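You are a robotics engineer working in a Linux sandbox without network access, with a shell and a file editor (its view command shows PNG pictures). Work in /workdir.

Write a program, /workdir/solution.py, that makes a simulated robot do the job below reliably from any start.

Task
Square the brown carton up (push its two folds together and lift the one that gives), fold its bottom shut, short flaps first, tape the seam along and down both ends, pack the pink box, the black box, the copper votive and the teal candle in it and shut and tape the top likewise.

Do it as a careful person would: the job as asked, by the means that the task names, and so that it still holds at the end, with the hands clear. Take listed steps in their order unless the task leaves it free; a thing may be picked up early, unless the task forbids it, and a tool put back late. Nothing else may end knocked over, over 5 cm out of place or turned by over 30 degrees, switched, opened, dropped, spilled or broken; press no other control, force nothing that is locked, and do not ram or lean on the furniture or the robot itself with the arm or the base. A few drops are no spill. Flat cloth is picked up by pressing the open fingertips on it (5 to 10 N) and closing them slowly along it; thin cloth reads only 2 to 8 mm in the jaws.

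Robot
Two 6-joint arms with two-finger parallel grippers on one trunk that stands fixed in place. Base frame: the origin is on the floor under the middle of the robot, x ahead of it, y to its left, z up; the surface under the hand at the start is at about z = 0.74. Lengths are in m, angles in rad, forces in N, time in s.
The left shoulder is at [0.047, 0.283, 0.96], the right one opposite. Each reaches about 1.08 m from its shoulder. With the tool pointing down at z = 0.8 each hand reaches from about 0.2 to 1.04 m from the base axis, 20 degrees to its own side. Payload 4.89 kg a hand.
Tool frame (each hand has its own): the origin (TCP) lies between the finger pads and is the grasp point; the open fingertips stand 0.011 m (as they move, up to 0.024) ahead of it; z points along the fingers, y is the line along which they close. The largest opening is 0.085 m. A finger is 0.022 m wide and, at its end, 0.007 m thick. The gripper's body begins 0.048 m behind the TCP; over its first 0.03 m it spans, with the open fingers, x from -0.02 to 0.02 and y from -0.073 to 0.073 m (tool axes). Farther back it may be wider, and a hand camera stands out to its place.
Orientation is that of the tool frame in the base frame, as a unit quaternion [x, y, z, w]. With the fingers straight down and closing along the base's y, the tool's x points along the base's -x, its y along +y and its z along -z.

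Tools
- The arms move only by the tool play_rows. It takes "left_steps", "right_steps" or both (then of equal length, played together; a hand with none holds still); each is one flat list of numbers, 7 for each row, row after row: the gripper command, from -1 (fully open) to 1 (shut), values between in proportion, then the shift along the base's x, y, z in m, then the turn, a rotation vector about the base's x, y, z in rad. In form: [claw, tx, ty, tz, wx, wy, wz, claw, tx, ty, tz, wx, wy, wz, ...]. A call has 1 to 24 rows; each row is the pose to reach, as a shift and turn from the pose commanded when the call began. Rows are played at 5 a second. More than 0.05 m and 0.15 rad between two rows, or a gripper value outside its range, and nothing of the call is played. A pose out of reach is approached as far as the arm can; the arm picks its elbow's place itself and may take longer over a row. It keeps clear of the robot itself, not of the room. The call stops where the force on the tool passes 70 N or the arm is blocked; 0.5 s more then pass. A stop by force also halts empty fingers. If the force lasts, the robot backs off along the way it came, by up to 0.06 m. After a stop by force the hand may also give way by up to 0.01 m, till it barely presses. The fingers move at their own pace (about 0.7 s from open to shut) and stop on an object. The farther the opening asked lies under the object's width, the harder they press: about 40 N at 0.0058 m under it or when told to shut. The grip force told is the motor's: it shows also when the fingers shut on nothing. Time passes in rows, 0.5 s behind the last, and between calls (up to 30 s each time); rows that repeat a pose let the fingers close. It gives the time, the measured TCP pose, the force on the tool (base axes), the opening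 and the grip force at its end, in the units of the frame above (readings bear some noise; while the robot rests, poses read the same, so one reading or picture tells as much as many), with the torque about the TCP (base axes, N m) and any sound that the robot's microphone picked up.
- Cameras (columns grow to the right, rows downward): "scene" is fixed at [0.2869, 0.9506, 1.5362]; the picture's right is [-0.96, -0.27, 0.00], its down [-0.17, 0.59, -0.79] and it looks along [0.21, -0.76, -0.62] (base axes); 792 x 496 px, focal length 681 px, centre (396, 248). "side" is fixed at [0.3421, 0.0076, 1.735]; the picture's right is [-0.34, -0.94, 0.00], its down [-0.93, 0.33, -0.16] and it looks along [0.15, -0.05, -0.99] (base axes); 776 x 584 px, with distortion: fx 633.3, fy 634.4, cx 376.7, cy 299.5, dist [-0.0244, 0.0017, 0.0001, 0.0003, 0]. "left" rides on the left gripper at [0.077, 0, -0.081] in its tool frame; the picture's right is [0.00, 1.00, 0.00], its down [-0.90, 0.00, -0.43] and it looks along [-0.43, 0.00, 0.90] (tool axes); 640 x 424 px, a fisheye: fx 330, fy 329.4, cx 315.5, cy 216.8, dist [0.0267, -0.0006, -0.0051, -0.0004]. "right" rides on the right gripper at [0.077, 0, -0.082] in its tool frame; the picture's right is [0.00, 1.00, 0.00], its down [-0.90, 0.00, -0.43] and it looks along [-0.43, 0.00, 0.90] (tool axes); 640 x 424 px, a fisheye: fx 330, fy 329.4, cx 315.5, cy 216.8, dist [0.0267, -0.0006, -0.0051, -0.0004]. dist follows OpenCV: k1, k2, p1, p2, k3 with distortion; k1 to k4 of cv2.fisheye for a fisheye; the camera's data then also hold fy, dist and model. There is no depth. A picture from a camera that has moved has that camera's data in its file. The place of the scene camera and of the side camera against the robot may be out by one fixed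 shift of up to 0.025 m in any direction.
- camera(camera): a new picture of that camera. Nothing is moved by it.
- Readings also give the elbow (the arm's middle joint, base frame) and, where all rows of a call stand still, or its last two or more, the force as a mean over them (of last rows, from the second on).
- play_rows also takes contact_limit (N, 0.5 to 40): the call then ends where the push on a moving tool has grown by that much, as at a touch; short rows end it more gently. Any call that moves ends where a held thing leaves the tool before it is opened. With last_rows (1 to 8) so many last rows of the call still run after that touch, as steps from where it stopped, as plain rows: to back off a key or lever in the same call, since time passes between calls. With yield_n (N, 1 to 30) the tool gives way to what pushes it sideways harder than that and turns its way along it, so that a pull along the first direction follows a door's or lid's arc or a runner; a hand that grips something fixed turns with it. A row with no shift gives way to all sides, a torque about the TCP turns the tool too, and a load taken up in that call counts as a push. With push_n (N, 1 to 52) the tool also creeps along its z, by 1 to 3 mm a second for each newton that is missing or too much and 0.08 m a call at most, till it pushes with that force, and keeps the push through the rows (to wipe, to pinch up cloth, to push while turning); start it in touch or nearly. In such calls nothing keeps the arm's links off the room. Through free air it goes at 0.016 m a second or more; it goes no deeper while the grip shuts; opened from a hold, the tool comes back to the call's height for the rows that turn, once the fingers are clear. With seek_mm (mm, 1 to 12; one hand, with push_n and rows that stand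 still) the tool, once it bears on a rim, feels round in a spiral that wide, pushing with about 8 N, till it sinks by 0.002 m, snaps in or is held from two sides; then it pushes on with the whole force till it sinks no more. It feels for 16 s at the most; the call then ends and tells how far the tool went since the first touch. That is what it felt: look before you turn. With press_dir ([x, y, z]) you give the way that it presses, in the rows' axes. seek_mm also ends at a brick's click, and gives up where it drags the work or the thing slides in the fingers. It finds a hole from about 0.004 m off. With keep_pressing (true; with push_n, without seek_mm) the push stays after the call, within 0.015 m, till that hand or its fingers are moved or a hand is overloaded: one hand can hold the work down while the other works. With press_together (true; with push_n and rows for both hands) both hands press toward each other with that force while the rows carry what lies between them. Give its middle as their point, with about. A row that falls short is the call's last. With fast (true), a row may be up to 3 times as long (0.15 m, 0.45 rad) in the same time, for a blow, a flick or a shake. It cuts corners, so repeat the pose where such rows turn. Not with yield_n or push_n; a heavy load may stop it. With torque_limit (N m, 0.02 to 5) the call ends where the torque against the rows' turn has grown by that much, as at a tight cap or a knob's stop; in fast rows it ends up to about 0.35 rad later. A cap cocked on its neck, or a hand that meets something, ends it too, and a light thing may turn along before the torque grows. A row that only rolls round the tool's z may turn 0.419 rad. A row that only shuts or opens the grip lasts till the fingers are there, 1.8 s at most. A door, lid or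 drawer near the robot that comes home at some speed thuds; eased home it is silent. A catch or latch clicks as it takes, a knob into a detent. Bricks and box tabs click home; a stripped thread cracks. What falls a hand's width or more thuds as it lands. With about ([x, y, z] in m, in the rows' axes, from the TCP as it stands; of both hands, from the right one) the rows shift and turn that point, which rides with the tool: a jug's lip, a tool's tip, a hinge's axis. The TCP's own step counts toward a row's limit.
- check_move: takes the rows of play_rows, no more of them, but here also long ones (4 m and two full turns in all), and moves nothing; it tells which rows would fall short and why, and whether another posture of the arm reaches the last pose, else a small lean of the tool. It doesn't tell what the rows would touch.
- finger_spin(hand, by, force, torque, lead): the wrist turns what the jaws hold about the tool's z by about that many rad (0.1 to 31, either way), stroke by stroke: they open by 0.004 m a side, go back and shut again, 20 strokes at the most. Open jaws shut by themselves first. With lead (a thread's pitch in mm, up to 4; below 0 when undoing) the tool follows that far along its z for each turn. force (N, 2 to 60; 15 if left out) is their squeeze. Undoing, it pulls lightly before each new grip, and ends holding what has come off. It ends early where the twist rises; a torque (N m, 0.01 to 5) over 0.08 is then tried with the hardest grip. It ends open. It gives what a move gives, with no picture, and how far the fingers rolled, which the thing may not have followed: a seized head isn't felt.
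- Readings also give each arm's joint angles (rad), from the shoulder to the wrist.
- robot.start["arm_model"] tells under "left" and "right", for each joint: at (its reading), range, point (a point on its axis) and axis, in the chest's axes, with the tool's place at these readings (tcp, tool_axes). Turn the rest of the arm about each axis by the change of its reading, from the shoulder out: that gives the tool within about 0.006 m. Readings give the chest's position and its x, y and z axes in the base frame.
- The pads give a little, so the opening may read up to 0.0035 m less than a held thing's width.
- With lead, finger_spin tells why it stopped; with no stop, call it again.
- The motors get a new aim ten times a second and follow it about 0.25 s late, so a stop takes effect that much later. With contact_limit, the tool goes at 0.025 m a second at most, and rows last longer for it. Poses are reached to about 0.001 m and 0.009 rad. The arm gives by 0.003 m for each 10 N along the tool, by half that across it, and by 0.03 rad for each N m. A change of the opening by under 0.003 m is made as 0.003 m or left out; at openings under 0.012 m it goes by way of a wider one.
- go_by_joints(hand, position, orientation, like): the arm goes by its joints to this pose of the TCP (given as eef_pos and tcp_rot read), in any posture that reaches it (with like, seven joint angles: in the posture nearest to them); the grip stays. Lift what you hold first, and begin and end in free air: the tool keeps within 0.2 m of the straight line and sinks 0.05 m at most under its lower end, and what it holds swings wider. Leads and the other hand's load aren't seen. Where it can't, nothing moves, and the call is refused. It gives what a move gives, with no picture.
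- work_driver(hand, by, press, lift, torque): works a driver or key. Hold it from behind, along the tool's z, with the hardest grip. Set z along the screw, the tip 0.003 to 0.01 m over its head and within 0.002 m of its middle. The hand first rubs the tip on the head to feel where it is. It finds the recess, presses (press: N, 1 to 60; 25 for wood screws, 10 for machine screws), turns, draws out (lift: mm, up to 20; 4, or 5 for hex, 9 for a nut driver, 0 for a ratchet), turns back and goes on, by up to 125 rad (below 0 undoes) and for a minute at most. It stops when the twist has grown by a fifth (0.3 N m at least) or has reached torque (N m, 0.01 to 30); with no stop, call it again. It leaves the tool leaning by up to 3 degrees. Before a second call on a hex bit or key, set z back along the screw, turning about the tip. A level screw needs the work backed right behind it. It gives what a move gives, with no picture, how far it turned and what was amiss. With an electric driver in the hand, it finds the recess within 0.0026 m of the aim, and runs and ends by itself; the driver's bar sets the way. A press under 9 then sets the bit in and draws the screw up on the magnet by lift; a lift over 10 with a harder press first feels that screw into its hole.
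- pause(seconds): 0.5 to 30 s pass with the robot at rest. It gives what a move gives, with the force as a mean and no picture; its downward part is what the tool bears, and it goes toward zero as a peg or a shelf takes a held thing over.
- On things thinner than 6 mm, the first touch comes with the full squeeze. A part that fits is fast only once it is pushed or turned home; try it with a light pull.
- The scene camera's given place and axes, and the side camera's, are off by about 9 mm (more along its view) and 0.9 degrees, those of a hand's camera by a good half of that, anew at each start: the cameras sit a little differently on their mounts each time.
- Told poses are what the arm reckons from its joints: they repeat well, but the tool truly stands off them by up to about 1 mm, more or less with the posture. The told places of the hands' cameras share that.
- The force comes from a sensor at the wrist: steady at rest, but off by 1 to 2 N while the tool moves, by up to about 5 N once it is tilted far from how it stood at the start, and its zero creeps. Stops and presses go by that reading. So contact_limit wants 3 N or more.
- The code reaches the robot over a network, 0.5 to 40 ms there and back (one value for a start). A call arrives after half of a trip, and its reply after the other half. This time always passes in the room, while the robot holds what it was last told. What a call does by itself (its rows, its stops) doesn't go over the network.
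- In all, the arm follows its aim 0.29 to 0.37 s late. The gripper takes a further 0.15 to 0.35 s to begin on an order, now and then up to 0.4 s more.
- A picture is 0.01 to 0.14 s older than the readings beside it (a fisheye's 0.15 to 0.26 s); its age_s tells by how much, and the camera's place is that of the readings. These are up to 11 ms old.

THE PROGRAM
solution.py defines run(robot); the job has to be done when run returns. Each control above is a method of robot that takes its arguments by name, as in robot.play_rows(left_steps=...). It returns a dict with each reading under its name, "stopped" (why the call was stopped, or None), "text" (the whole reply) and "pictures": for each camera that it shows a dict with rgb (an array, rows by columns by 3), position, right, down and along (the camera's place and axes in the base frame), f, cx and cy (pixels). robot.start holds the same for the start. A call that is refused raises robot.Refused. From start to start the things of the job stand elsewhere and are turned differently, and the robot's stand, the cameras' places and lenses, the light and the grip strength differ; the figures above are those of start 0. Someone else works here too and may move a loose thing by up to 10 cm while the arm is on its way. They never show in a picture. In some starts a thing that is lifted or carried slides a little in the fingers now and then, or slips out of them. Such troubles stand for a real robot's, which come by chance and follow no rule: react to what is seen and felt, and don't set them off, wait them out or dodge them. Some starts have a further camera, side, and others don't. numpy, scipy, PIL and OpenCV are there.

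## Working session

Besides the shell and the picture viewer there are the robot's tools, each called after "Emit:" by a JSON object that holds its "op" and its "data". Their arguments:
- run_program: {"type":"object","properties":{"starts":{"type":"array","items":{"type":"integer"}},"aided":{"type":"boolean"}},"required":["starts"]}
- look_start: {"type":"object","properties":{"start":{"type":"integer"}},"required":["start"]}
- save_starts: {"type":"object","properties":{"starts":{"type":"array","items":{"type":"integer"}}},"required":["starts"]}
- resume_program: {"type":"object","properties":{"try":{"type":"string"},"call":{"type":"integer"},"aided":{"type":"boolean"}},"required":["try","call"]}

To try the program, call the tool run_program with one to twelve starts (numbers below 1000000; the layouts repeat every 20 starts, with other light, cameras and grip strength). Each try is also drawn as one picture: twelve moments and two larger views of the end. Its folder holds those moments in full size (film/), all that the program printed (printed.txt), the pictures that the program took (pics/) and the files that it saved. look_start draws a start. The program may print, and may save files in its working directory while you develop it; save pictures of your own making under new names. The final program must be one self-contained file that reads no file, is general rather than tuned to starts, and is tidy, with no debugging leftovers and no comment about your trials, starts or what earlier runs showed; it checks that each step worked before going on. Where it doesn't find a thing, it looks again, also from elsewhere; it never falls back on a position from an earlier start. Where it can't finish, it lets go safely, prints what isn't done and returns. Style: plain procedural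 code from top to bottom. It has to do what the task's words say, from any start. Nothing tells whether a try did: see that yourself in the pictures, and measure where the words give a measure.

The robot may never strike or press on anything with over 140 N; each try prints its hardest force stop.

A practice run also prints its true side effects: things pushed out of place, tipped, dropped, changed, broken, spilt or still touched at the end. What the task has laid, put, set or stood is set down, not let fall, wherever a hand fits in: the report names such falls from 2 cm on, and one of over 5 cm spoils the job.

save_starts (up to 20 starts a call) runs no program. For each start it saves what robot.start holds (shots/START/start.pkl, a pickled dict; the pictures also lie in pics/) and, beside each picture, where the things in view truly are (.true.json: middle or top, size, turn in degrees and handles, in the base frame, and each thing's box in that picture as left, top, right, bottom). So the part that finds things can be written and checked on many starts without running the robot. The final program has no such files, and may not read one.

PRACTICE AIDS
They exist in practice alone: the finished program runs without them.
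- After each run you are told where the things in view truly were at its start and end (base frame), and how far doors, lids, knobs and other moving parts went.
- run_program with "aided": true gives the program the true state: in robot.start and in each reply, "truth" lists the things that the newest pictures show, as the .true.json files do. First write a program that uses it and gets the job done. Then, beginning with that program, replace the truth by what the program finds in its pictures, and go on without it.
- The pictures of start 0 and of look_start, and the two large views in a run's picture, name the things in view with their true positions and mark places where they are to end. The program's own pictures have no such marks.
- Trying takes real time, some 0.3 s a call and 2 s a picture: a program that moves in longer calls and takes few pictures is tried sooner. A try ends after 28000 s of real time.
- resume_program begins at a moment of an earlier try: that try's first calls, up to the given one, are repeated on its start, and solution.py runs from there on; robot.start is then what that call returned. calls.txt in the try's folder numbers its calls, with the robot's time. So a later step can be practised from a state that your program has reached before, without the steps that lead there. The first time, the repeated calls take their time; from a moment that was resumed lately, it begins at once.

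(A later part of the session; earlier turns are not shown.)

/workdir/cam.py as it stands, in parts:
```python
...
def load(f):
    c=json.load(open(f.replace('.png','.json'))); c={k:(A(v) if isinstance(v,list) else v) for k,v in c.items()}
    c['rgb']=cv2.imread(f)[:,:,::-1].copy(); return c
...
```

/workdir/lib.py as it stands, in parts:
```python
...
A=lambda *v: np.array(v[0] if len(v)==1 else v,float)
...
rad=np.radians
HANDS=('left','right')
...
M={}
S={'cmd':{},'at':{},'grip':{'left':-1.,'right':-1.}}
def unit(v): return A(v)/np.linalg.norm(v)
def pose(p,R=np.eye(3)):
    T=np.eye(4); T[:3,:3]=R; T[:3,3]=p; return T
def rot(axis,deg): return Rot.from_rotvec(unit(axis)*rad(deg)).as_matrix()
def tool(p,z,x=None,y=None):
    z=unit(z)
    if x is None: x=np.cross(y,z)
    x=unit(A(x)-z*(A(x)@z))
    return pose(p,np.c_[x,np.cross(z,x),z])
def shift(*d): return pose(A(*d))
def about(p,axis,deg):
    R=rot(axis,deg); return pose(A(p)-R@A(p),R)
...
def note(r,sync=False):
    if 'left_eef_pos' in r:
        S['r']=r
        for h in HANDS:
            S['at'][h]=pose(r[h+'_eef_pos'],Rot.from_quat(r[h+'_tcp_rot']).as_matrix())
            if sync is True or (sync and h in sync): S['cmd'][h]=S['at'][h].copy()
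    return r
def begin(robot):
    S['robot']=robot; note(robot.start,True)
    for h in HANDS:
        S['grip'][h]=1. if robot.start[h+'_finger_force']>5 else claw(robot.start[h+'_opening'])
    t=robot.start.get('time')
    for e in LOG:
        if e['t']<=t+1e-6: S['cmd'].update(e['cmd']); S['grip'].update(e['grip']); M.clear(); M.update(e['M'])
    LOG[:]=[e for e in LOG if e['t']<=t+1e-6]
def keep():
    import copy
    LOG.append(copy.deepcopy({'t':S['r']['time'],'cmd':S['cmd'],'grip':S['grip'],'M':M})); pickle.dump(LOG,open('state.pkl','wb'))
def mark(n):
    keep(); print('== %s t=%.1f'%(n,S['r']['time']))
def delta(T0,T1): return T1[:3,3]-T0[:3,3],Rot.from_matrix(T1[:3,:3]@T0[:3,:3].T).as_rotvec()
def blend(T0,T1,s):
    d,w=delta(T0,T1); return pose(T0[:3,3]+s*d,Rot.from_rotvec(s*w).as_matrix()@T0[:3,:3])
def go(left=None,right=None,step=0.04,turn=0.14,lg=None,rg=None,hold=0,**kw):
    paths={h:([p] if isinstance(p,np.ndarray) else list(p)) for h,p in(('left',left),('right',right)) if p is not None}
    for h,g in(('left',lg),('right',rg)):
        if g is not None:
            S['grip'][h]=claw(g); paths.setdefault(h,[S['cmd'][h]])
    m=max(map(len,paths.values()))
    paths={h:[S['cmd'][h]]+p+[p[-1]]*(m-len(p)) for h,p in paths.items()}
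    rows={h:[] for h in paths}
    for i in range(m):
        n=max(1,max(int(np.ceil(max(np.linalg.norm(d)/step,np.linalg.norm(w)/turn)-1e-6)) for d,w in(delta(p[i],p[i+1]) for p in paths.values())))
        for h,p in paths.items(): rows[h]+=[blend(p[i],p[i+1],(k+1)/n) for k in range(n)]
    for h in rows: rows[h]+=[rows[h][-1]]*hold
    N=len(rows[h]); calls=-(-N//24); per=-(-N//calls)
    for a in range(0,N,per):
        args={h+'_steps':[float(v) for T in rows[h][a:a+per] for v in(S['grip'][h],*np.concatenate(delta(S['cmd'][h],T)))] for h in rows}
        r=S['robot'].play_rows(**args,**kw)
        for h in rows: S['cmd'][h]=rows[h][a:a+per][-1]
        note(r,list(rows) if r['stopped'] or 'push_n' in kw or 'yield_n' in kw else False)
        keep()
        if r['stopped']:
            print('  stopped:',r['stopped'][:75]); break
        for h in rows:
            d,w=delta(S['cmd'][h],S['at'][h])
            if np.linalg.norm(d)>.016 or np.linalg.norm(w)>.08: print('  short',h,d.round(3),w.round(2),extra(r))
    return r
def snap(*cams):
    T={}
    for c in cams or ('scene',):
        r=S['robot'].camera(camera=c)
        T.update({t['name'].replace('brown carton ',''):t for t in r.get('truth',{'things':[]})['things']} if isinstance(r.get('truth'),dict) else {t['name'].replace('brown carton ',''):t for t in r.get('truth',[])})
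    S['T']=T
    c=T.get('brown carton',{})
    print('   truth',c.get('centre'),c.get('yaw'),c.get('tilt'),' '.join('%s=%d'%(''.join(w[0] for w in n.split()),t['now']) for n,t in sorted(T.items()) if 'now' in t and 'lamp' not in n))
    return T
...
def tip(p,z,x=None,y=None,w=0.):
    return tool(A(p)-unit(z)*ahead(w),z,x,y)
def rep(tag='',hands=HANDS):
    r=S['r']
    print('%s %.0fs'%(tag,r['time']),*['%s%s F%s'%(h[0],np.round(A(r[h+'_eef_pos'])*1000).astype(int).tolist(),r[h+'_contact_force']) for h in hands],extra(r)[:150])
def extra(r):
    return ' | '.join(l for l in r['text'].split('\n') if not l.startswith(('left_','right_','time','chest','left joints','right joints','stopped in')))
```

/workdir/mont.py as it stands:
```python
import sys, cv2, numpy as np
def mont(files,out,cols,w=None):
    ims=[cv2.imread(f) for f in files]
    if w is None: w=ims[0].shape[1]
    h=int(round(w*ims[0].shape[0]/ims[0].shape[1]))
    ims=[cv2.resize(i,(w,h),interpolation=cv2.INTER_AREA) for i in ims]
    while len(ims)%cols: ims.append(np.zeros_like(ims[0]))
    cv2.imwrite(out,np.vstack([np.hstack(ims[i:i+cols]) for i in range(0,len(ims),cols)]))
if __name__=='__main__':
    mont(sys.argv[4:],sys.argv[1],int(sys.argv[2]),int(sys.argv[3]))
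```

Emit:
{"op": "run_program", "data": {"starts": [0], "aided": true}}

```text
start 0: the program ran to its end; ended at 41 s after 33 calls; force stops 0; side effects: carton right is still touched; picture: runs/010_start0/film.png
truly, at the start (base frame, m): brown carton middle [0.545, 0.16, 0.742], turned -90.0 degrees; pink box middle [0.465, -0.274, 0.763], turned 117.0 degrees; brown carton inside top [0.5, 0.16, 0.823], turned -90.0 degrees; black box middle [0.645, -0.255, 0.757], turned 0.0 degrees; copper votive middle [0.512, -0.15, 0.771], turned 135.0 degrees; teal candle middle [0.559, -0.283, 0.773], turned 24.0 degrees; brown carton left top flap middle [0.632, 0.185, 0.748], turned to 0.0 degrees (shut 90.0, open 0.0); brown carton front top flap middle [0.636, 0.16, 0.742], turned to 0.0 degrees (shut 90.0, open 0.0); brown carton left wall middle [0.545, 0.185, 0.748], turned to 2.0 degrees (shut 90.0, open 0.0); red tape gun middle [0.549, 0.374, 0.769], turned 10.0 degrees; carton leaflet middle [0.884, 0.08, 0.873], turned -90.0 degrees; brown carton left bottom flap middle [0.458, 0.185, 0.748], turned to 0.0 degrees (shut 90.0, open 0.0); brown carton back top flap middle [0.636, 0.0, 0.751], turned to 0.0 degrees (shut 90.0, open 0.0); brown carton front bottom flap middle [0.454, 0.16, 0.742], turned to 0.0 degrees (shut 90.0, open 0.0); brown carton back wall middle [0.545, 0.0, 0.751], turned to 178.0 degrees (shut 90.0, open 0.0); brown carton right top flap middle [0.632, -0.025, 0.745], turned to -0.0 degrees (shut 90.0, open 0.0)
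truly, at the end (base frame, m): pink box middle [0.465, -0.274, 0.763], turned 117.0 degrees; brown carton inside top [0.505, 0.021, 0.823], turned -90.0 degrees; black box middle [0.645, -0.255, 0.757], turned 0.0 degrees; copper votive middle [0.512, -0.15, 0.771], turned 135.0 degrees; teal candle middle [0.559, -0.283, 0.773], turned 24.0 degrees; brown carton right wall middle [0.55, -0.084, 0.824], turned to 91.5 degrees (shut 90.0, open 0.0); brown carton right bottom flap middle [0.462, -0.084, 0.824], turned to -0.0 degrees (shut 90.0, open 0.0); brown carton right top flap middle [0.637, -0.083, 0.824], turned to -0.0 degrees (shut 90.0, open 0.0); brown carton back wall middle [0.549, 0.025, 0.905], turned to 88.5 degrees (shut 90.0, open 0.0); brown carton back bottom flap middle [0.458, 0.025, 0.905], turned to 0.0 degrees (shut 90.0, open 0.0); brown carton back top flap middle [0.641, 0.026, 0.905], turned to 0.0 degrees (shut 90.0, open 0.0); brown carton left wall middle [0.549, 0.13, 0.824], turned to 91.5 degrees (shut 90.0, open 0.0); brown carton front bottom flap middle [0.458, 0.02, 0.742], turned to 0.2 degrees (shut 90.0, open 0.0); brown carton front top flap middle [0.641, 0.021, 0.742], turned to 0.0 degrees (shut 90.0, open 0.0); red tape gun middle [0.549, 0.374, 0.769], turned 10.0 degrees; brown carton left bottom flap middle [0.462, 0.13, 0.824], turned to -0.0 degrees (shut 90.0, open 0.0)
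truly, parts that move: brown carton left top flap turns from 90 (shut) to 0 (open) degrees: 0 at the start, 0 to 0 on the way, -0 at the end; brown carton front top flap turns from 90 (shut) to 0 (open) degrees: 0 at the start, 0 to 0 on the way, 0 at the end; brown carton left wall turns from 90 (shut) to 0 (open) degrees: 2 at the start, 2 to 135 on the way, 91.5 at the end; brown carton left bottom flap turns from 90 (shut) to 0 (open) degrees: 0 at the start, 0 to 0 on the way, -0 at the end; brown carton back top flap turns from 90 (shut) to 0 (open) degrees: 0 at the start, 0 to 0 on the way, 0 at the end; brown carton front bottom flap turns from 90 (shut) to 0 (open) degrees: 0 at the start, 0 to 0.2 on the way, 0.2 at the end; brown carton back wall turns from 90 (shut) to 0 (open) degrees: 178 at the start, 45 to 178 on the way, 88.5 at the end; brown carton right top flap turns from 90 (shut) to 0 (open) degrees: -0 at the start, -0 to -0 on the way, -0 at the end
8, 774] F[0.8, -2.8, 5.5] 
   truth [0.546, 0.18, 0.742] -90.0 0 bbf=0 btf=0 bw=178 fbf=0 ftf=0 lbf=0 lw=2 rbf=0 rtf=0 rw=2
push 13s l[546, 298, 763] F[-0.4, 24.5, 0.7] r[546, -97, 768] F[-0.2, -24.1, 2.3] 
a14 15s l[546, 293, 763] F[0.2, 25.1, -1.6] r[546, -97, 802] F[1.2, -25.0, 4.0] 
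   truth [0.546, 0.176, 0.742] -90.0 0 bbf=0 btf=0 bw=166 lbf=0 ltf=0 lw=13 rbf=0 rtf=0 rw=13
a30 17s l[546, 278, 763] F[-0.1, 5.7, -1.4] r[546, -99, 843] F[0.2, -4.9, 0.7] 
   truth [0.546, 0.159, 0.744] -90.0 1 bbf=0 btf=0 bw=152 lbf=0 ltf=0 lw=27 rbf=0 rtf=0 rw=27
== open t=17.1
a45 19s l[546, 258, 763] F[0.1, 19.7, -1.9] r[547, -102, 865] F[0.2, -16.2, 10.4] 
   truth [0.546, 0.139, 0.742] -90.0 0 bbf=0 btf=0 bw=140 lbf=0 ltf=0 lw=39 rbf=0 rtf=0 rw=39
a70 22s l[547, 204, 763] F[1.0, 24.3, 6.0] r[547, -99, 909] F[-2.4, -13.2, 25.3] 
   truth [0.548, 0.082, 0.744] -89.0 1 bbf=0 btf=0 bw=112 fbf=0 lbf=0 ltf=0 lw=67 rbf=0 rtf=0 rw=67
a100 26s l[548, 152, 764] F[-1.2, 20.6, 17.0] r[547, -71, 921] F[-1.9, -1.5, 32.2] 
   truth [0.549, 0.027, 0.748] -89.0 3 bbf=0 btf=0 bw=79 ftf=0 lbf=0 ltf=0 lw=100 rbf=0 rtf=0 rw=100
   truth [0.549, 0.027, 0.748] -89.0 3 bbf=0 btf=0 bw=79 ftf=0 lbf=0 ltf=0 lw=100 rbf=0 rtf=0 rw=100
== 100 t=25.5
  stopped: stopped in row 1 (left hand): the held thing left the tool; the commanded p
   truth [0.549, 0.032, 0.742] -89.0 0 bbf=0 btf=0 bw=84 lbf=0 ltf=0 lw=95 rbf=0 rtf=0 rw=95
  short right [0.002 0.003 0.018] [ 0.03 -0.    0.  ] 
a120 32s l[547, 282, 963] F[0.5, 0.5, -0.3] r[548, -23, 907] F[0.7, 3.2, 8.5] 
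   truth [0.55, 0.023, 0.742] -89.0 0 bbf=0 btf=0 bw=62 fbf=0 ftf=0 lbf=0 lw=117 rbf=0 rtf=0 rw=117
  short right [ 0.004 -0.     0.031] [ 0.03 -0.01  0.01] 
a145 35s l[546, 281, 964] F[0.4, 0.7, -0.2] r[550, 20, 878] F[-0.2, -12.0, 37.8] 
   truth [0.553, 0.026, 0.742] -89.0 0 bbf=0 btf=0 bw=45 fbf=0 ftf=0 lbf=0 lw=135 rbf=0 rtf=0 rw=135
   truth [0.553, 0.026, 0.742] -89.0 0 bbf=0 btf=0 bw=45 fbf=0 ftf=0 lbf=0 lw=135 rbf=0 rtf=0 rw=135
  stopped: stopped in row 5 (right hand): the held thing left the tool; the commanded 
a110 36s l[547, 282, 963] F[0.9, 0.8, -0.3] r[547, -8, 893] F[0.7, -0.1, 0.2] 
   truth [0.549, 0.021, 0.742] -90.0 0 bbf=0 btf=0 bw=53 fbf=0 ftf=0 lbf=0 lw=126 rbf=0 rtf=0 rw=126
a70 40s l[547, 282, 963] F[0.6, 0.7, -0.3] r[546, -97, 898] F[0.4, -0.2, 1.1] 
   truth None None None bbf=0 btf=0 bw=88 fbf=0 ftf=0 lbf=0 lw=91 rbf=0 rtf=0 rw=91
   truth None None None bbf=0 btf=0 bw=88 fbf=0 ftf=0 lbf=0 lw=91 rbf=0 rtf=0 rw=91
```

```bash
cd /workdir; python3 - <<'E'
s=open('lib.py').read()
i=s.index("    N=len(rows[h]);"); j=s.index("def snap(")
s=s[:i]+'''    a=0; N=len(rows[h])
    while a<N:
        per=-(-(N-a)//-(-(N-a)//24))
        args={h+'_steps':[float(v) for T in rows[h][a:a+per] for v in(S['grip'][h],*np.concatenate(delta(S['cmd'][h],T)))] for h in rows}
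        r=S['robot'].play_rows(**args,**kw)
        for h in rows: S['cmd'][h]=rows[h][a:a+per][-1]
        note(r,list(rows) if r['stopped'] or 'push_n' in kw or 'yield_n' in kw else False)
        keep()
        if r['stopped']:
            print('  stopped:',r['stopped'][:75])
            if 'held thing' in r['stopped'] and not M.get('holding'):
                k=a+int(r['stopped'].split()[3])-1
                if k>=N-1 or True:
                    return go(**{h:rows[h][k:] for h in rows},step=max(step,.02)*1.2,turn=.149,**kw) if step<.041 else go(**{h:rows[h][k:] for h in rows},step=.049,turn=.149,**kw)
            break
        for h in rows:
            d,w=delta(S['cmd'][h],S['at'][h])
            if np.linalg.norm(d)>.016 or np.linalg.norm(w)>.08: print('  short',h,d.round(3),w.round(2),extra(r))
        a+=per
    return r
'''+s[j:]
open('lib.py','w').write(s)
E
cat > kin.py <<'E'
def arm_setup(start):
    for h in HANDS:
        m=start['arm_model'][h]; k=[0,1,3,4,5,6]; o=A(start['chest position'])
        S['arm',h]=dict(at=A(m['at'])[k],lim=A(m['range'])[k],pt=A(m['point'])[k]+o,ax=A([unit(m['axis'][i]) for i in k]),T=pose(A(m['tcp'])+o,Rot.from_matrix(A(m['tool_axes']).T).as_matrix()))
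def joints(h): return A(S['r'][h+'_joint angles'])[[0,1,3,4,5,6]]
def fk(h,q):
    m=S['arm',h]; R=np.eye(3); t=np.zeros(3); P=np.empty((6,3)); W=np.empty((6,3))
    for i in range(6):
        P[i]=R@m['pt'][i]+t; W[i]=R@m['ax'][i]
        Q=cv2.Rodrigues(W[i]*(q[i]-m['at'][i]))[0]; R=Q@R; t=Q@(t-P[i])+P[i]
    return pose(t,R)@m['T'],P,W
def ik(h,T,q):
    q=q.copy()
    for _ in range(25):
        F,P,W=fk(h,q); e=np.r_[T[:3,3]-F[:3,3],cv2.Rodrigues(T[:3,:3]@F[:3,:3].T)[0].ravel()*.3]
        if e@e<1e-8: return q
        J=np.r_[np.cross(W,F[:3,3]-P).T,W.T*.3]
        d=J.T@np.linalg.solve(J@J.T+1e-5*np.eye(6),e); q+=d/max(1,np.abs(d).max()/.4)
    return None
def balls(h,q):
    F,P,W=fk(h,q); p=F[:3,3]; x,y,z=F[:3,:3].T; c=p-.242*z
    side=unit(P[4]-P[3]); up=P[2]+side*.131
    segs=[(P[1],up,.06),(up,P[2],.06),(P[2],P[3],.045),(P[3]-side*.03,P[4],.045),(P[4]-unit(c-P[4])*.03,c,.045),(c-.03*z,p-.1*z,.045),(p-.065*z-.045*y,p-.065*z+.045*y,.022),(p-.095*z+.08*x,p-.095*z+.05*x,.024)]
    return np.vstack([np.c_[np.linspace(a,b,n),np.full(n,r),np.full(n,i)] for i,(a,b,r) in enumerate(segs) for n in [int(np.linalg.norm(b-a)/r*1.5)+2]])
def gap(a,b):
    d=np.linalg.norm(a[:,None,:3]-b[None,:,:3],axis=2)-a[:,None,3]-b[None,:,3]; i,j=np.unravel_index(d.argmin(),d.shape)
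    return d[i,j],int(a[i,4]),int(b[j,4])
def follow(h,path,q):
    T0=fk(h,q)[0]; Q=[]
    for T in path:
        d,w=delta(T0,T); n=int(max(np.linalg.norm(d)/.06,np.linalg.norm(w)/.25))+1
        for k in range(n):
            q=ik(h,blend(T0,T,(k+1)/n),q)
            if q is None: return None
        Q.append(q); T0=T
    return Q
def judge(h,q):
    b=balls(h,q); lim=S['arm',h]['lim']
    return 'q%s lim%d low%.3f self%.3f'%(np.degrees(q).round().astype(int).tolist(),np.degrees(np.minimum(q-lim[:,0],lim[:,1]-q).min()),(b[:,2]-b[:,3])[b[:,4]>=2].min()-.74,min(gap(b[b[:,4]==0],b[b[:,4]>=3])[0],gap(b[b[:,4]==2],b[b[:,4]>=5])[0]))
E
cat > off.py <<'E'
exec(open('lib.py').read()); exec(open('kin.py').read())
def start(s):
    st=pickle.load(open(f'shots/{s}/start.pkl','rb')); arm_setup(st); note(st,True); return st
def show(tag,L=None,R=None,Q=None):
    Q=Q or {h:joints(h) for h in HANDS}; o=tag
    for h,T in(('left',L),('right',R)):
        if T is None: continue
        q=follow(h,[T],Q[h])
        if q is None: o+='\n   %s FAIL'%h; continue
        Q[h]=q[-1]; o+='\n   %s %s'%(h,judge(h,Q[h]))
    print(o,' gap %.3f %d %d'%gap(balls('left',Q['left']),balls('right',Q['right']))); return Q
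E
cat > t1.py <<'E'
exec(open('off.py').read()); start(0)
c=A(.549,.023,.824)
for el in (45,):
  for cam in (1,-1):
    z=A(np.cos(rad(el)),0,-np.sin(rad(el)))
    G={h:tool(c+[-.11,s*.107,0],z,x=[-cam,0,-cam]) for h,s in(('left',1),('right',-1))}
    print('cam',cam); Q=show('grip',G['left'],G['right']) if cam==1 else None
    if cam==-1: continue
    for yaw in (0,-45,-70,-90):
        W=shift(-.03,.08,.047)@about(c,Z,yaw)@about(c,Y,90)
        Q=show('up %d'%yaw,W@G['left'],W@G['right'],Q)
E
python3 t1.py
```

```text
cam 1
grip
   left q[32, 32, 144, 216, 112, 24] lim20 low0.071 self0.061
   right q[38, 32, 138, 208, 116, 29] lim25 low0.071 self0.062  gap 0.080 6 6
up 0
   left q[7, 29, 78, 62, 85, 5] lim75 low0.265 self0.072
   right q[23, 42, 57, 56, 74, 17] lim55 low0.265 self0.068  gap 0.080 6 6
up -45
   left q[19, 40, 59, 58, 108, -19] lim57 low0.265 self0.067
   right q[20, 19, 96, 93, 50, 57] lim67 low0.265 self0.059  gap 0.080 6 6
up -70
   left q[25, 41, 59, 65, 120, -35] lim50 low0.265 self0.042
   right q[23, 13, 113, 129, 45, 95] lim51 low0.265 self0.057  gap 0.080 6 6
up -90
   left q[30, 39, 65, 77, 128, -50] lim42 low0.265 self0.025
   right q[29, 14, 119, 159, 52, 129] lim45 low0.265 self0.059  gap 0.051 4 4
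cam -1
```

```bash
cd /workdir; cat > e1.py <<'E'
def run(robot):
    begin(robot)
    c=A(.549,.023,.824)
    z=A(1,0,-1)
    G={h:tool(c+[-.112,s*.107,0],z,x=[-1,0,-1]) for h,s in(('left',1),('right',-1))}
    go(right=shift(0,-.02,0)@S['cmd']['right']); go(right=shift(0,0,.08)@S['cmd']['right'])
    back=shift(0,0,-.07)
    go(shift(0,0,.1)@G['left']@back,shift(0,0,.1)@G['right']@back,lg=.03,rg=.03)
    go(G['left']@back,G['right']@back); snap('left','right','side'); mark('before')
    go(G['left'],G['right'],step=.02); rep('at')
    go(lg=0,rg=0,hold=2); rep('shut'); print(S['r']['left_opening'],S['r']['right_opening']); M['holding']=1
    up=shift(0,0,.1)
    go(up@G['left'],up@G['right'],hold=4); rep('lifted'); snap('scene')
    Ws=[shift(-.03*k,.06*k,.1)@about(c,Z,-60*k)@about(c,Y,90*k) for k in np.linspace(0,1,16)[1:]]
    go([W@G['left'] for W in Ws],[W@G['right'] for W in Ws],hold=4); rep('turned'); snap('scene')
    W=shift(0,0,-.1+.049)@Ws[-1]
    go(W@G['left'],W@G['right'],step=.02,hold=3); rep('down'); snap('scene'); mark('down')
    M['holding']=0
    go(lg=.03,rg=.03,hold=2); go(S['cmd']['left']@back,S['cmd']['right']@back); snap('scene','side','left','right'); print(S['T'])
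E
./mk e1.py 10
```

```text
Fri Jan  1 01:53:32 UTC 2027
resume 010_start0 call ['31', '40.5', 's', 'play_rows']
```

Emit:
{"op": "resume_program", "data": {"try": "010_start0", "call": 31, "aided": true}}

```text
start 0: the program ran to its end; ended at 63 s after 21 calls; force stops 0; side effects: none; picture: runs/011_start0/film.png
truly, at the start (base frame, m): brown carton middle [0.545, 0.16, 0.742], turned -90.0 degrees; pink box middle [0.465, -0.274, 0.763], turned 117.0 degrees; brown carton inside top [0.5, 0.16, 0.823], turned -90.0 degrees; black box middle [0.645, -0.255, 0.757], turned 0.0 degrees; copper votive middle [0.512, -0.15, 0.771], turned 135.0 degrees; teal candle middle [0.559, -0.283, 0.773], turned 24.0 degrees; brown carton left top flap middle [0.632, 0.185, 0.748], turned to 0.0 degrees (shut 90.0, open 0.0); brown carton front top flap middle [0.636, 0.16, 0.742], turned to 0.0 degrees (shut 90.0, open 0.0); brown carton left wall middle [0.545, 0.185, 0.748], turned to 2.0 degrees (shut 90.0, open 0.0); red tape gun middle [0.549, 0.374, 0.769], turned 10.0 degrees; carton leaflet middle [0.884, 0.08, 0.873], turned -90.0 degrees; brown carton left bottom flap middle [0.458, 0.185, 0.748], turned to 0.0 degrees (shut 90.0, open 0.0); brown carton back top flap middle [0.636, 0.0, 0.751], turned to 0.0 degrees (shut 90.0, open 0.0); brown carton front bottom flap middle [0.454, 0.16, 0.742], turned to 0.0 degrees (shut 90.0, open 0.0); brown carton back wall middle [0.545, 0.0, 0.751], turned to 178.0 degrees (shut 90.0, open 0.0); brown carton right top flap middle [0.632, -0.025, 0.745], turned to -0.0 degrees (shut 90.0, open 0.0)
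truly, at the end (base frame, m): brown carton middle [0.478, 0.152, 0.871], turned -150.0 degrees; pink box middle [0.465, -0.274, 0.763], turned 117.0 degrees; brown carton inside top [0.519, 0.081, 0.916], turned -150.0 degrees; copper votive middle [0.512, -0.15, 0.771], turned 135.0 degrees; teal candle middle [0.559, -0.283, 0.773], turned 24.0 degrees; brown carton right bottom flap middle [0.426, 0.027, 0.959], turned to 0.1 degrees (shut 90.0, open 0.0); brown carton left bottom flap middle [0.611, 0.135, 0.959], turned to -0.2 degrees (shut 90.0, open 0.0); brown carton back bottom flap middle [0.559, 0.01, 0.963], turned to 0.0 degrees (shut 90.0, open 0.0); brown carton left wall middle [0.611, 0.135, 0.871], turned to 89.4 degrees (shut 90.0, open 0.0); brown carton right wall middle [0.426, 0.026, 0.871], turned to 89.4 degrees (shut 90.0, open 0.0); brown carton front bottom flap middle [0.478, 0.152, 0.963], turned to 0.2 degrees (shut 90.0, open 0.0); brown carton back wall middle [0.559, 0.01, 0.871], turned to 90.6 degrees (shut 90.0, open 0.0); brown carton left top flap middle [0.611, 0.135, 0.784], turned to -0.0 degrees (shut 90.0, open 0.0); brown carton right top flap middle [0.426, 0.027, 0.784], turned to -0.0 degrees (shut 90.0, open 0.0); brown carton back top flap middle [0.559, 0.01, 0.78], turned to 1.1 degrees (shut 90.0, open 0.0); brown carton front top flap middle [0.478, 0.152, 0.78], turned to -0.4 degrees (shut 90.0, open 0.0)
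truly, parts that move: brown carton left top flap turns from 90 (shut) to 0 (open) degrees: 0 at the start, 0 to 0 on the way, -0 at the end; brown carton front top flap turns from 90 (shut) to 0 (open) degrees: 0 at the start, -0.4 to 0 on the way, -0.4 at the end; brown carton left wall turns from 90 (shut) to 0 (open) degrees: 2 at the start, 2 to 135 on the way, 89.4 at the end; brown carton left bottom flap turns from 90 (shut) to 0 (open) degrees: 0 at the start, -0.2 to 1.9 on the way, -0.2 at the end; brown carton back top flap turns from 90 (shut) to 0 (open) degrees: 0 at the start, 0 to 1.1 on the way, 1.1 at the end; brown carton front bottom flap turns from 90 (shut) to 0 (open) degrees: 0 at the start, 0 to 0.2 on the way, 0.2 at the end; brown carton back wall turns from 90 (shut) to 0 (open) degrees: 178 at the start, 45 to 178 on the way, 90.6 at the end; brown carton right top flap turns from 90 (shut) to 0 (open) degrees: -0 at the start, -0 to -0 on the way, -0 at the end
ttom flap', 'centre': [0.426, 0.027, 0.959], 'handles': [[0.414, 0.049, 0.991]], 'moves': 'turns', 'axis': [-0.5, 0.87, 0.0], 'pivot': [0.426, 0.027, 0.918], 'now': 0.1, 'shut_open': [90.0, 0.0]}, 'left bottom flap': {'name': 'brown carton left bottom flap', 'centre': [0.611, 0.135, 0.959], 'handles': [[0.624, 0.113, 0.991]], 'moves': 'turns', 'axis': [0.5, -0.87, 0.0], 'pivot': [0.611, 0.135, 0.918], 'now': -0.2, 'shut_open': [90.0, 0.0]}, 'back bottom flap': {'name': 'brown carton back bottom flap', 'centre': [0.559, 0.01, 0.963], 'handles': [[0.53, -0.007, 0.995]], 'moves': 'turns', 'axis': [-0.86, -0.51, 0.0], 'pivot': [0.559, 0.01, 0.922], 'now': 0.0, 'shut_open': [90.0, 0.0]}, 'left wall': {'name': 'brown carton left wall', 'centre': [0.611, 0.135, 0.871], 'moves': 'turns', 'axis':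 [0.0, 0.0, 1.0], 'pivot': [0.649, 0.065, 0.871], 'now': 89.4, 'shut_open': [90.0, 0.0]}, 'right wall': {'name': 'brown carton right wall', 'centre': [0.426, 0.026, 0.871], 'moves': 'turns', 'axis': [0.0, 0.0, 1.0], 'pivot': [0.388, 0.097, 0.871], 'now': 89.4, 'shut_open': [90.0, 0.0]}, 'front bottom flap': {'name': 'brown carton front bottom flap', 'centre': [0.478, 0.152, 0.963], 'handles': [[0.507, 0.169, 0.995]], 'moves': 'turns', 'axis': [0.86, 0.51, 0.0], 'pivot': [0.478, 0.152, 0.922], 'now': 0.2, 'shut_open': [90.0, 0.0]}, 'back wall': {'name': 'brown carton back wall', 'centre': [0.559, 0.01, 0.871], 'moves': 'turns', 'axis': [0.0, 0.0, 1.0], 'pivot': [0.468, -0.042, 0.871], 'now': 90.6, 'shut_open': [90.0, 0.0]}, 'left top flap': {'name': 'brown carton left top flap', 'centre': [0.611, 0.135, 0.784], 'handles': [[0.611, 0.135, 0.752]], 'moves': 'turns', 'axis': [-0.5, 0.87, 0.0], 'pivot': [0.611, 0.135, 0.825], 'now': -0.0, 'shut_open': [90.0, 0.0]}, 'right top flap': {'name': 'brown carton right top flap', 'centre': [0.426, 0.027, 0.784], 'handles': [[0.426, 0.027, 0.752]], 'moves': 'turns', 'axis': [0.5, -0.87, 0.0], 'pivot': [0.426, 0.027, 0.825], 'now': -0.0, 'shut_open': [90.0, 0.0]}, 'back top flap': {'name': 'brown carton back top flap', 'centre': [0.559, 0.01, 0.78], 'handles': [[0.559, 0.011, 0.748]], 'moves': 'turns', 'axis': [0.86, 0.51, 0.0], 'pivot': [0.559, 0.01, 0.821], 'now': 1.1, 'shut_open': [90.0, 0.0]}, 'front top flap': {'name': 'brown carton front top flap', 'centre': [0.478, 0.152, 0.78], 'handles': [[0.477, 0.152, 0.748]], 'moves': 'turns', 'axis': [-0.86, -0.51, 0.0], 'pivot': [0.478, 0.152, 0.821], 'now': -0.4, 'shut_open': [90.0, 0.0]}}
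```

```bash
cd /workdir; cut -c1-200 runs/011_start0/printed.txt; P=runs/011_start0/pics; python3 mont.py v/a.png 2 640 $(ls $P/*scene.png | tail -1) $(ls $P/*side.png | tail -1) $(ls $P/*left.png | tail -1) $(ls $P/*right.png | tail -1)
```

```text
   truth [0.549, 0.022, 0.742] -90.0 0 bbf=0 btf=0 bw=96 fbf=0 lbf=0 ltf=0 lw=83 rbf=0 rtf=0 rw=83
== before t=47.0
at 49s l[436, 130, 823] F[-0.3, 0.6, 2.1] r[437, -84, 824] F[1.4, -0.7, 0.5] 
shut 50s l[436, 130, 823] F[-0.7, 0.0, 2.1] r[437, -84, 824] F[0.9, 0.0, 2.5] 
0.0036 0.0036
lifted 53s l[436, 129, 923] F[-0.6, 0.7, 0.9] r[437, -84, 924] F[2.5, -0.1, -0.5] 
   truth [0.552, 0.021, 0.841] -91.0 0 bbf=0 btf=0 bw=89 fbf=0 lbf=1 ltf=0 lw=90 rbf=-1 rtf=0 rw=90
turned 57s l[611, 136, 1035] F[-1.3, 0.0, -0.4] r[426, 29, 1036] F[-1.2, -0.5, -2.0] 
   truth [0.476, 0.153, 0.919] -150.0 90 bbf=0 btf=0 bw=89 fbf=0 lbf=1 ltf=0 lw=90 rbf=-1 rtf=0 rw=90
down 59s l[610, 135, 990] F[-5.0, -1.5, 17.5] r[425, 29, 987] F[-4.4, -2.6, 6.3] 
   truth [0.475, 0.152, 0.872] -150.0 90 bbf=0 btf=1 bw=89 fbf=0 lbf=0 ltf=0 lw=90 rbf=0 rtf=0 rw=90
== down t=59.1
   truth [0.478, 0.152, 0.871] -150.0 90 bbf=0 btf=1 bw=90 fbf=0 ftf=0 lbf=0 ltf=0 lw=89 rbf=0 rtf=0 rw=89
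{'brown carton': {'name': 'brown carton', 'centre': [0.478, 0.152, 0.871], 'size': [0.21, 0.101, 0.004], 'yaw': -150.0, 'tilt': 90, 'foot_top_z': [0.821, 0.922]}, 'pink box': {'name': 'pink box', 'cen
```

View /workdir/v/a.png

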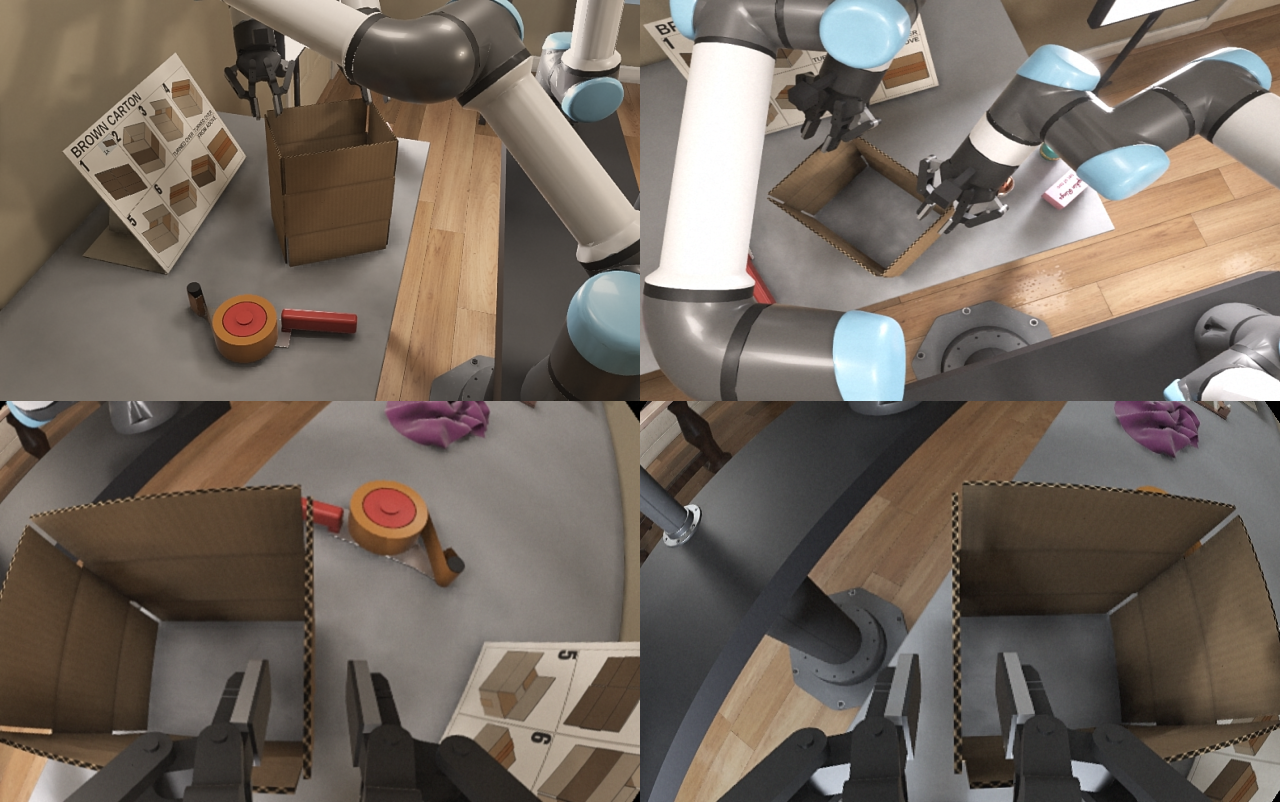

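```bash
cd /workdir; sed -i 's|^def ahead.*|def ahead(w): return np.sqrt(.057**2-(w/2-.005)**2)-.0325|' lib.py; cat > flaps.py <<'E'
def lean(deg,toward): return -Z*np.cos(rad(deg))-unit(toward)*np.sin(rad(deg))
def on_flap(side,half,top,a,r):
    return side*(half-r*np.sin(rad(a))+.002*np.cos(rad(a)))+Z*(top+r*np.cos(rad(a))+.002*np.sin(rad(a)))
def flap_poses(C,H):
    def Ls(a,r): return C@tip(on_flap(X,.107,H-.004,a,r)+.004*X+.004*Z,lean(35,X),x=Y)
    def Rs(a,r): return C@tip(on_flap(-X,.107,H-.004,a,r)+.0425*X-.005*Y,lean(0,-Y),x=Y*-1,w=.085)
    def Ll(a,r): return C@tip(on_flap(Y,.082,H,a,r)+.004*Y+.004*Z-.0*X,lean(35,Y),x=-X)
    def Rl(a,r): return C@tip(on_flap(-Y,.082,H,a,r)+.03*Y+.055*X,lean(10,X),x=X,w=.06)
    return Ls,Rs,Ll,Rl
E
cat > t1.py <<'E'
exec(open('off.py').read()); exec(open('flaps.py').read()); start(0)
for yaw in (0,30):
    C=pose([.5185,.081,.74],rot(Z,yaw)); Ls,Rs,Ll,Rl=flap_poses(C,.182)
    Q=show('s0',Ls(0,.055),Rs(0,.055)); Q=show('s90',Ls(90,.03),Rs(90,.061),Q)
    Q=show('l0',Ll(0,.055),None,Q); Q=show('l60',Ll(60,.04),None,Q); Q=show('r0',Ll(90,.03),Rl(0,.052),Q); Q=show('r90',None,Rl(90,.052),Q)
E
python3 t1.py
```

```text
s0
   left q[15, 47, 42, 55, 81, -77] lim39 low0.262 self0.071
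   right q[39, 21, 89, 110, 90, -51] lim74 low0.286 self0.072  gap 0.075 0 5
s90
   left q[16, 43, 57, 67, 81, -77] lim55 low0.209 self0.071
   right q[36, 28, 86, 114, 90, -54] lim78 low0.233 self0.072  gap 0.017 6 6
l0
   left q[-5, 0, 117, 114, 55, -6] lim46 low0.266 self0.061  gap 0.041 6 5
l60
   left q[0, 4, 119, 124, 55, 0] lim44 low0.233 self0.061  gap 0.006 6 5
r0
   left q[0, 6, 121, 127, 55, -1] lim42 low0.213 self0.061
   right q[28, 31, 70, 93, 85, -152] lim22 low0.294 self0.072  gap 0.066 6 6
r90
   right q[32, 38, 67, 96, 85, -149] lim26 low0.244 self0.072  gap 0.033 6 6
s0
   left q[6, 33, 67, 71, 70, -59] lim65 low0.262 self0.066
   right q[36, 18, 92, 111, 90, -84] lim71 low0.286 self0.072  gap 0.107 6 6
s90
   left q[7, 32, 77, 80, 70, -58] lim74 low0.209 self0.066
   right q[36, 29, 86, 114, 90, -84] lim78 low0.233 self0.072  gap 0.017 6 6
l0
   left q[-1, -12, 134, 141, 60, 35] lim29 low0.266 self0.062  gap 0.041 6 5
l60
   left q[4, -3, 134, 152, 62, 40] lim30 low0.233 self0.063  gap 0.006 6 5
r0
   left q[4, -1, 136, 156, 62, 39] lim28 low0.213 self0.063
   right q[31, 38, 58, 87, 90, -179] lim-3 low0.294 self0.072  gap 0.066 6 6
r90
   right q[35, 41, 60, 92, 89, -175] lim0 low0.244 self0.072  gap 0.033 6 6
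```

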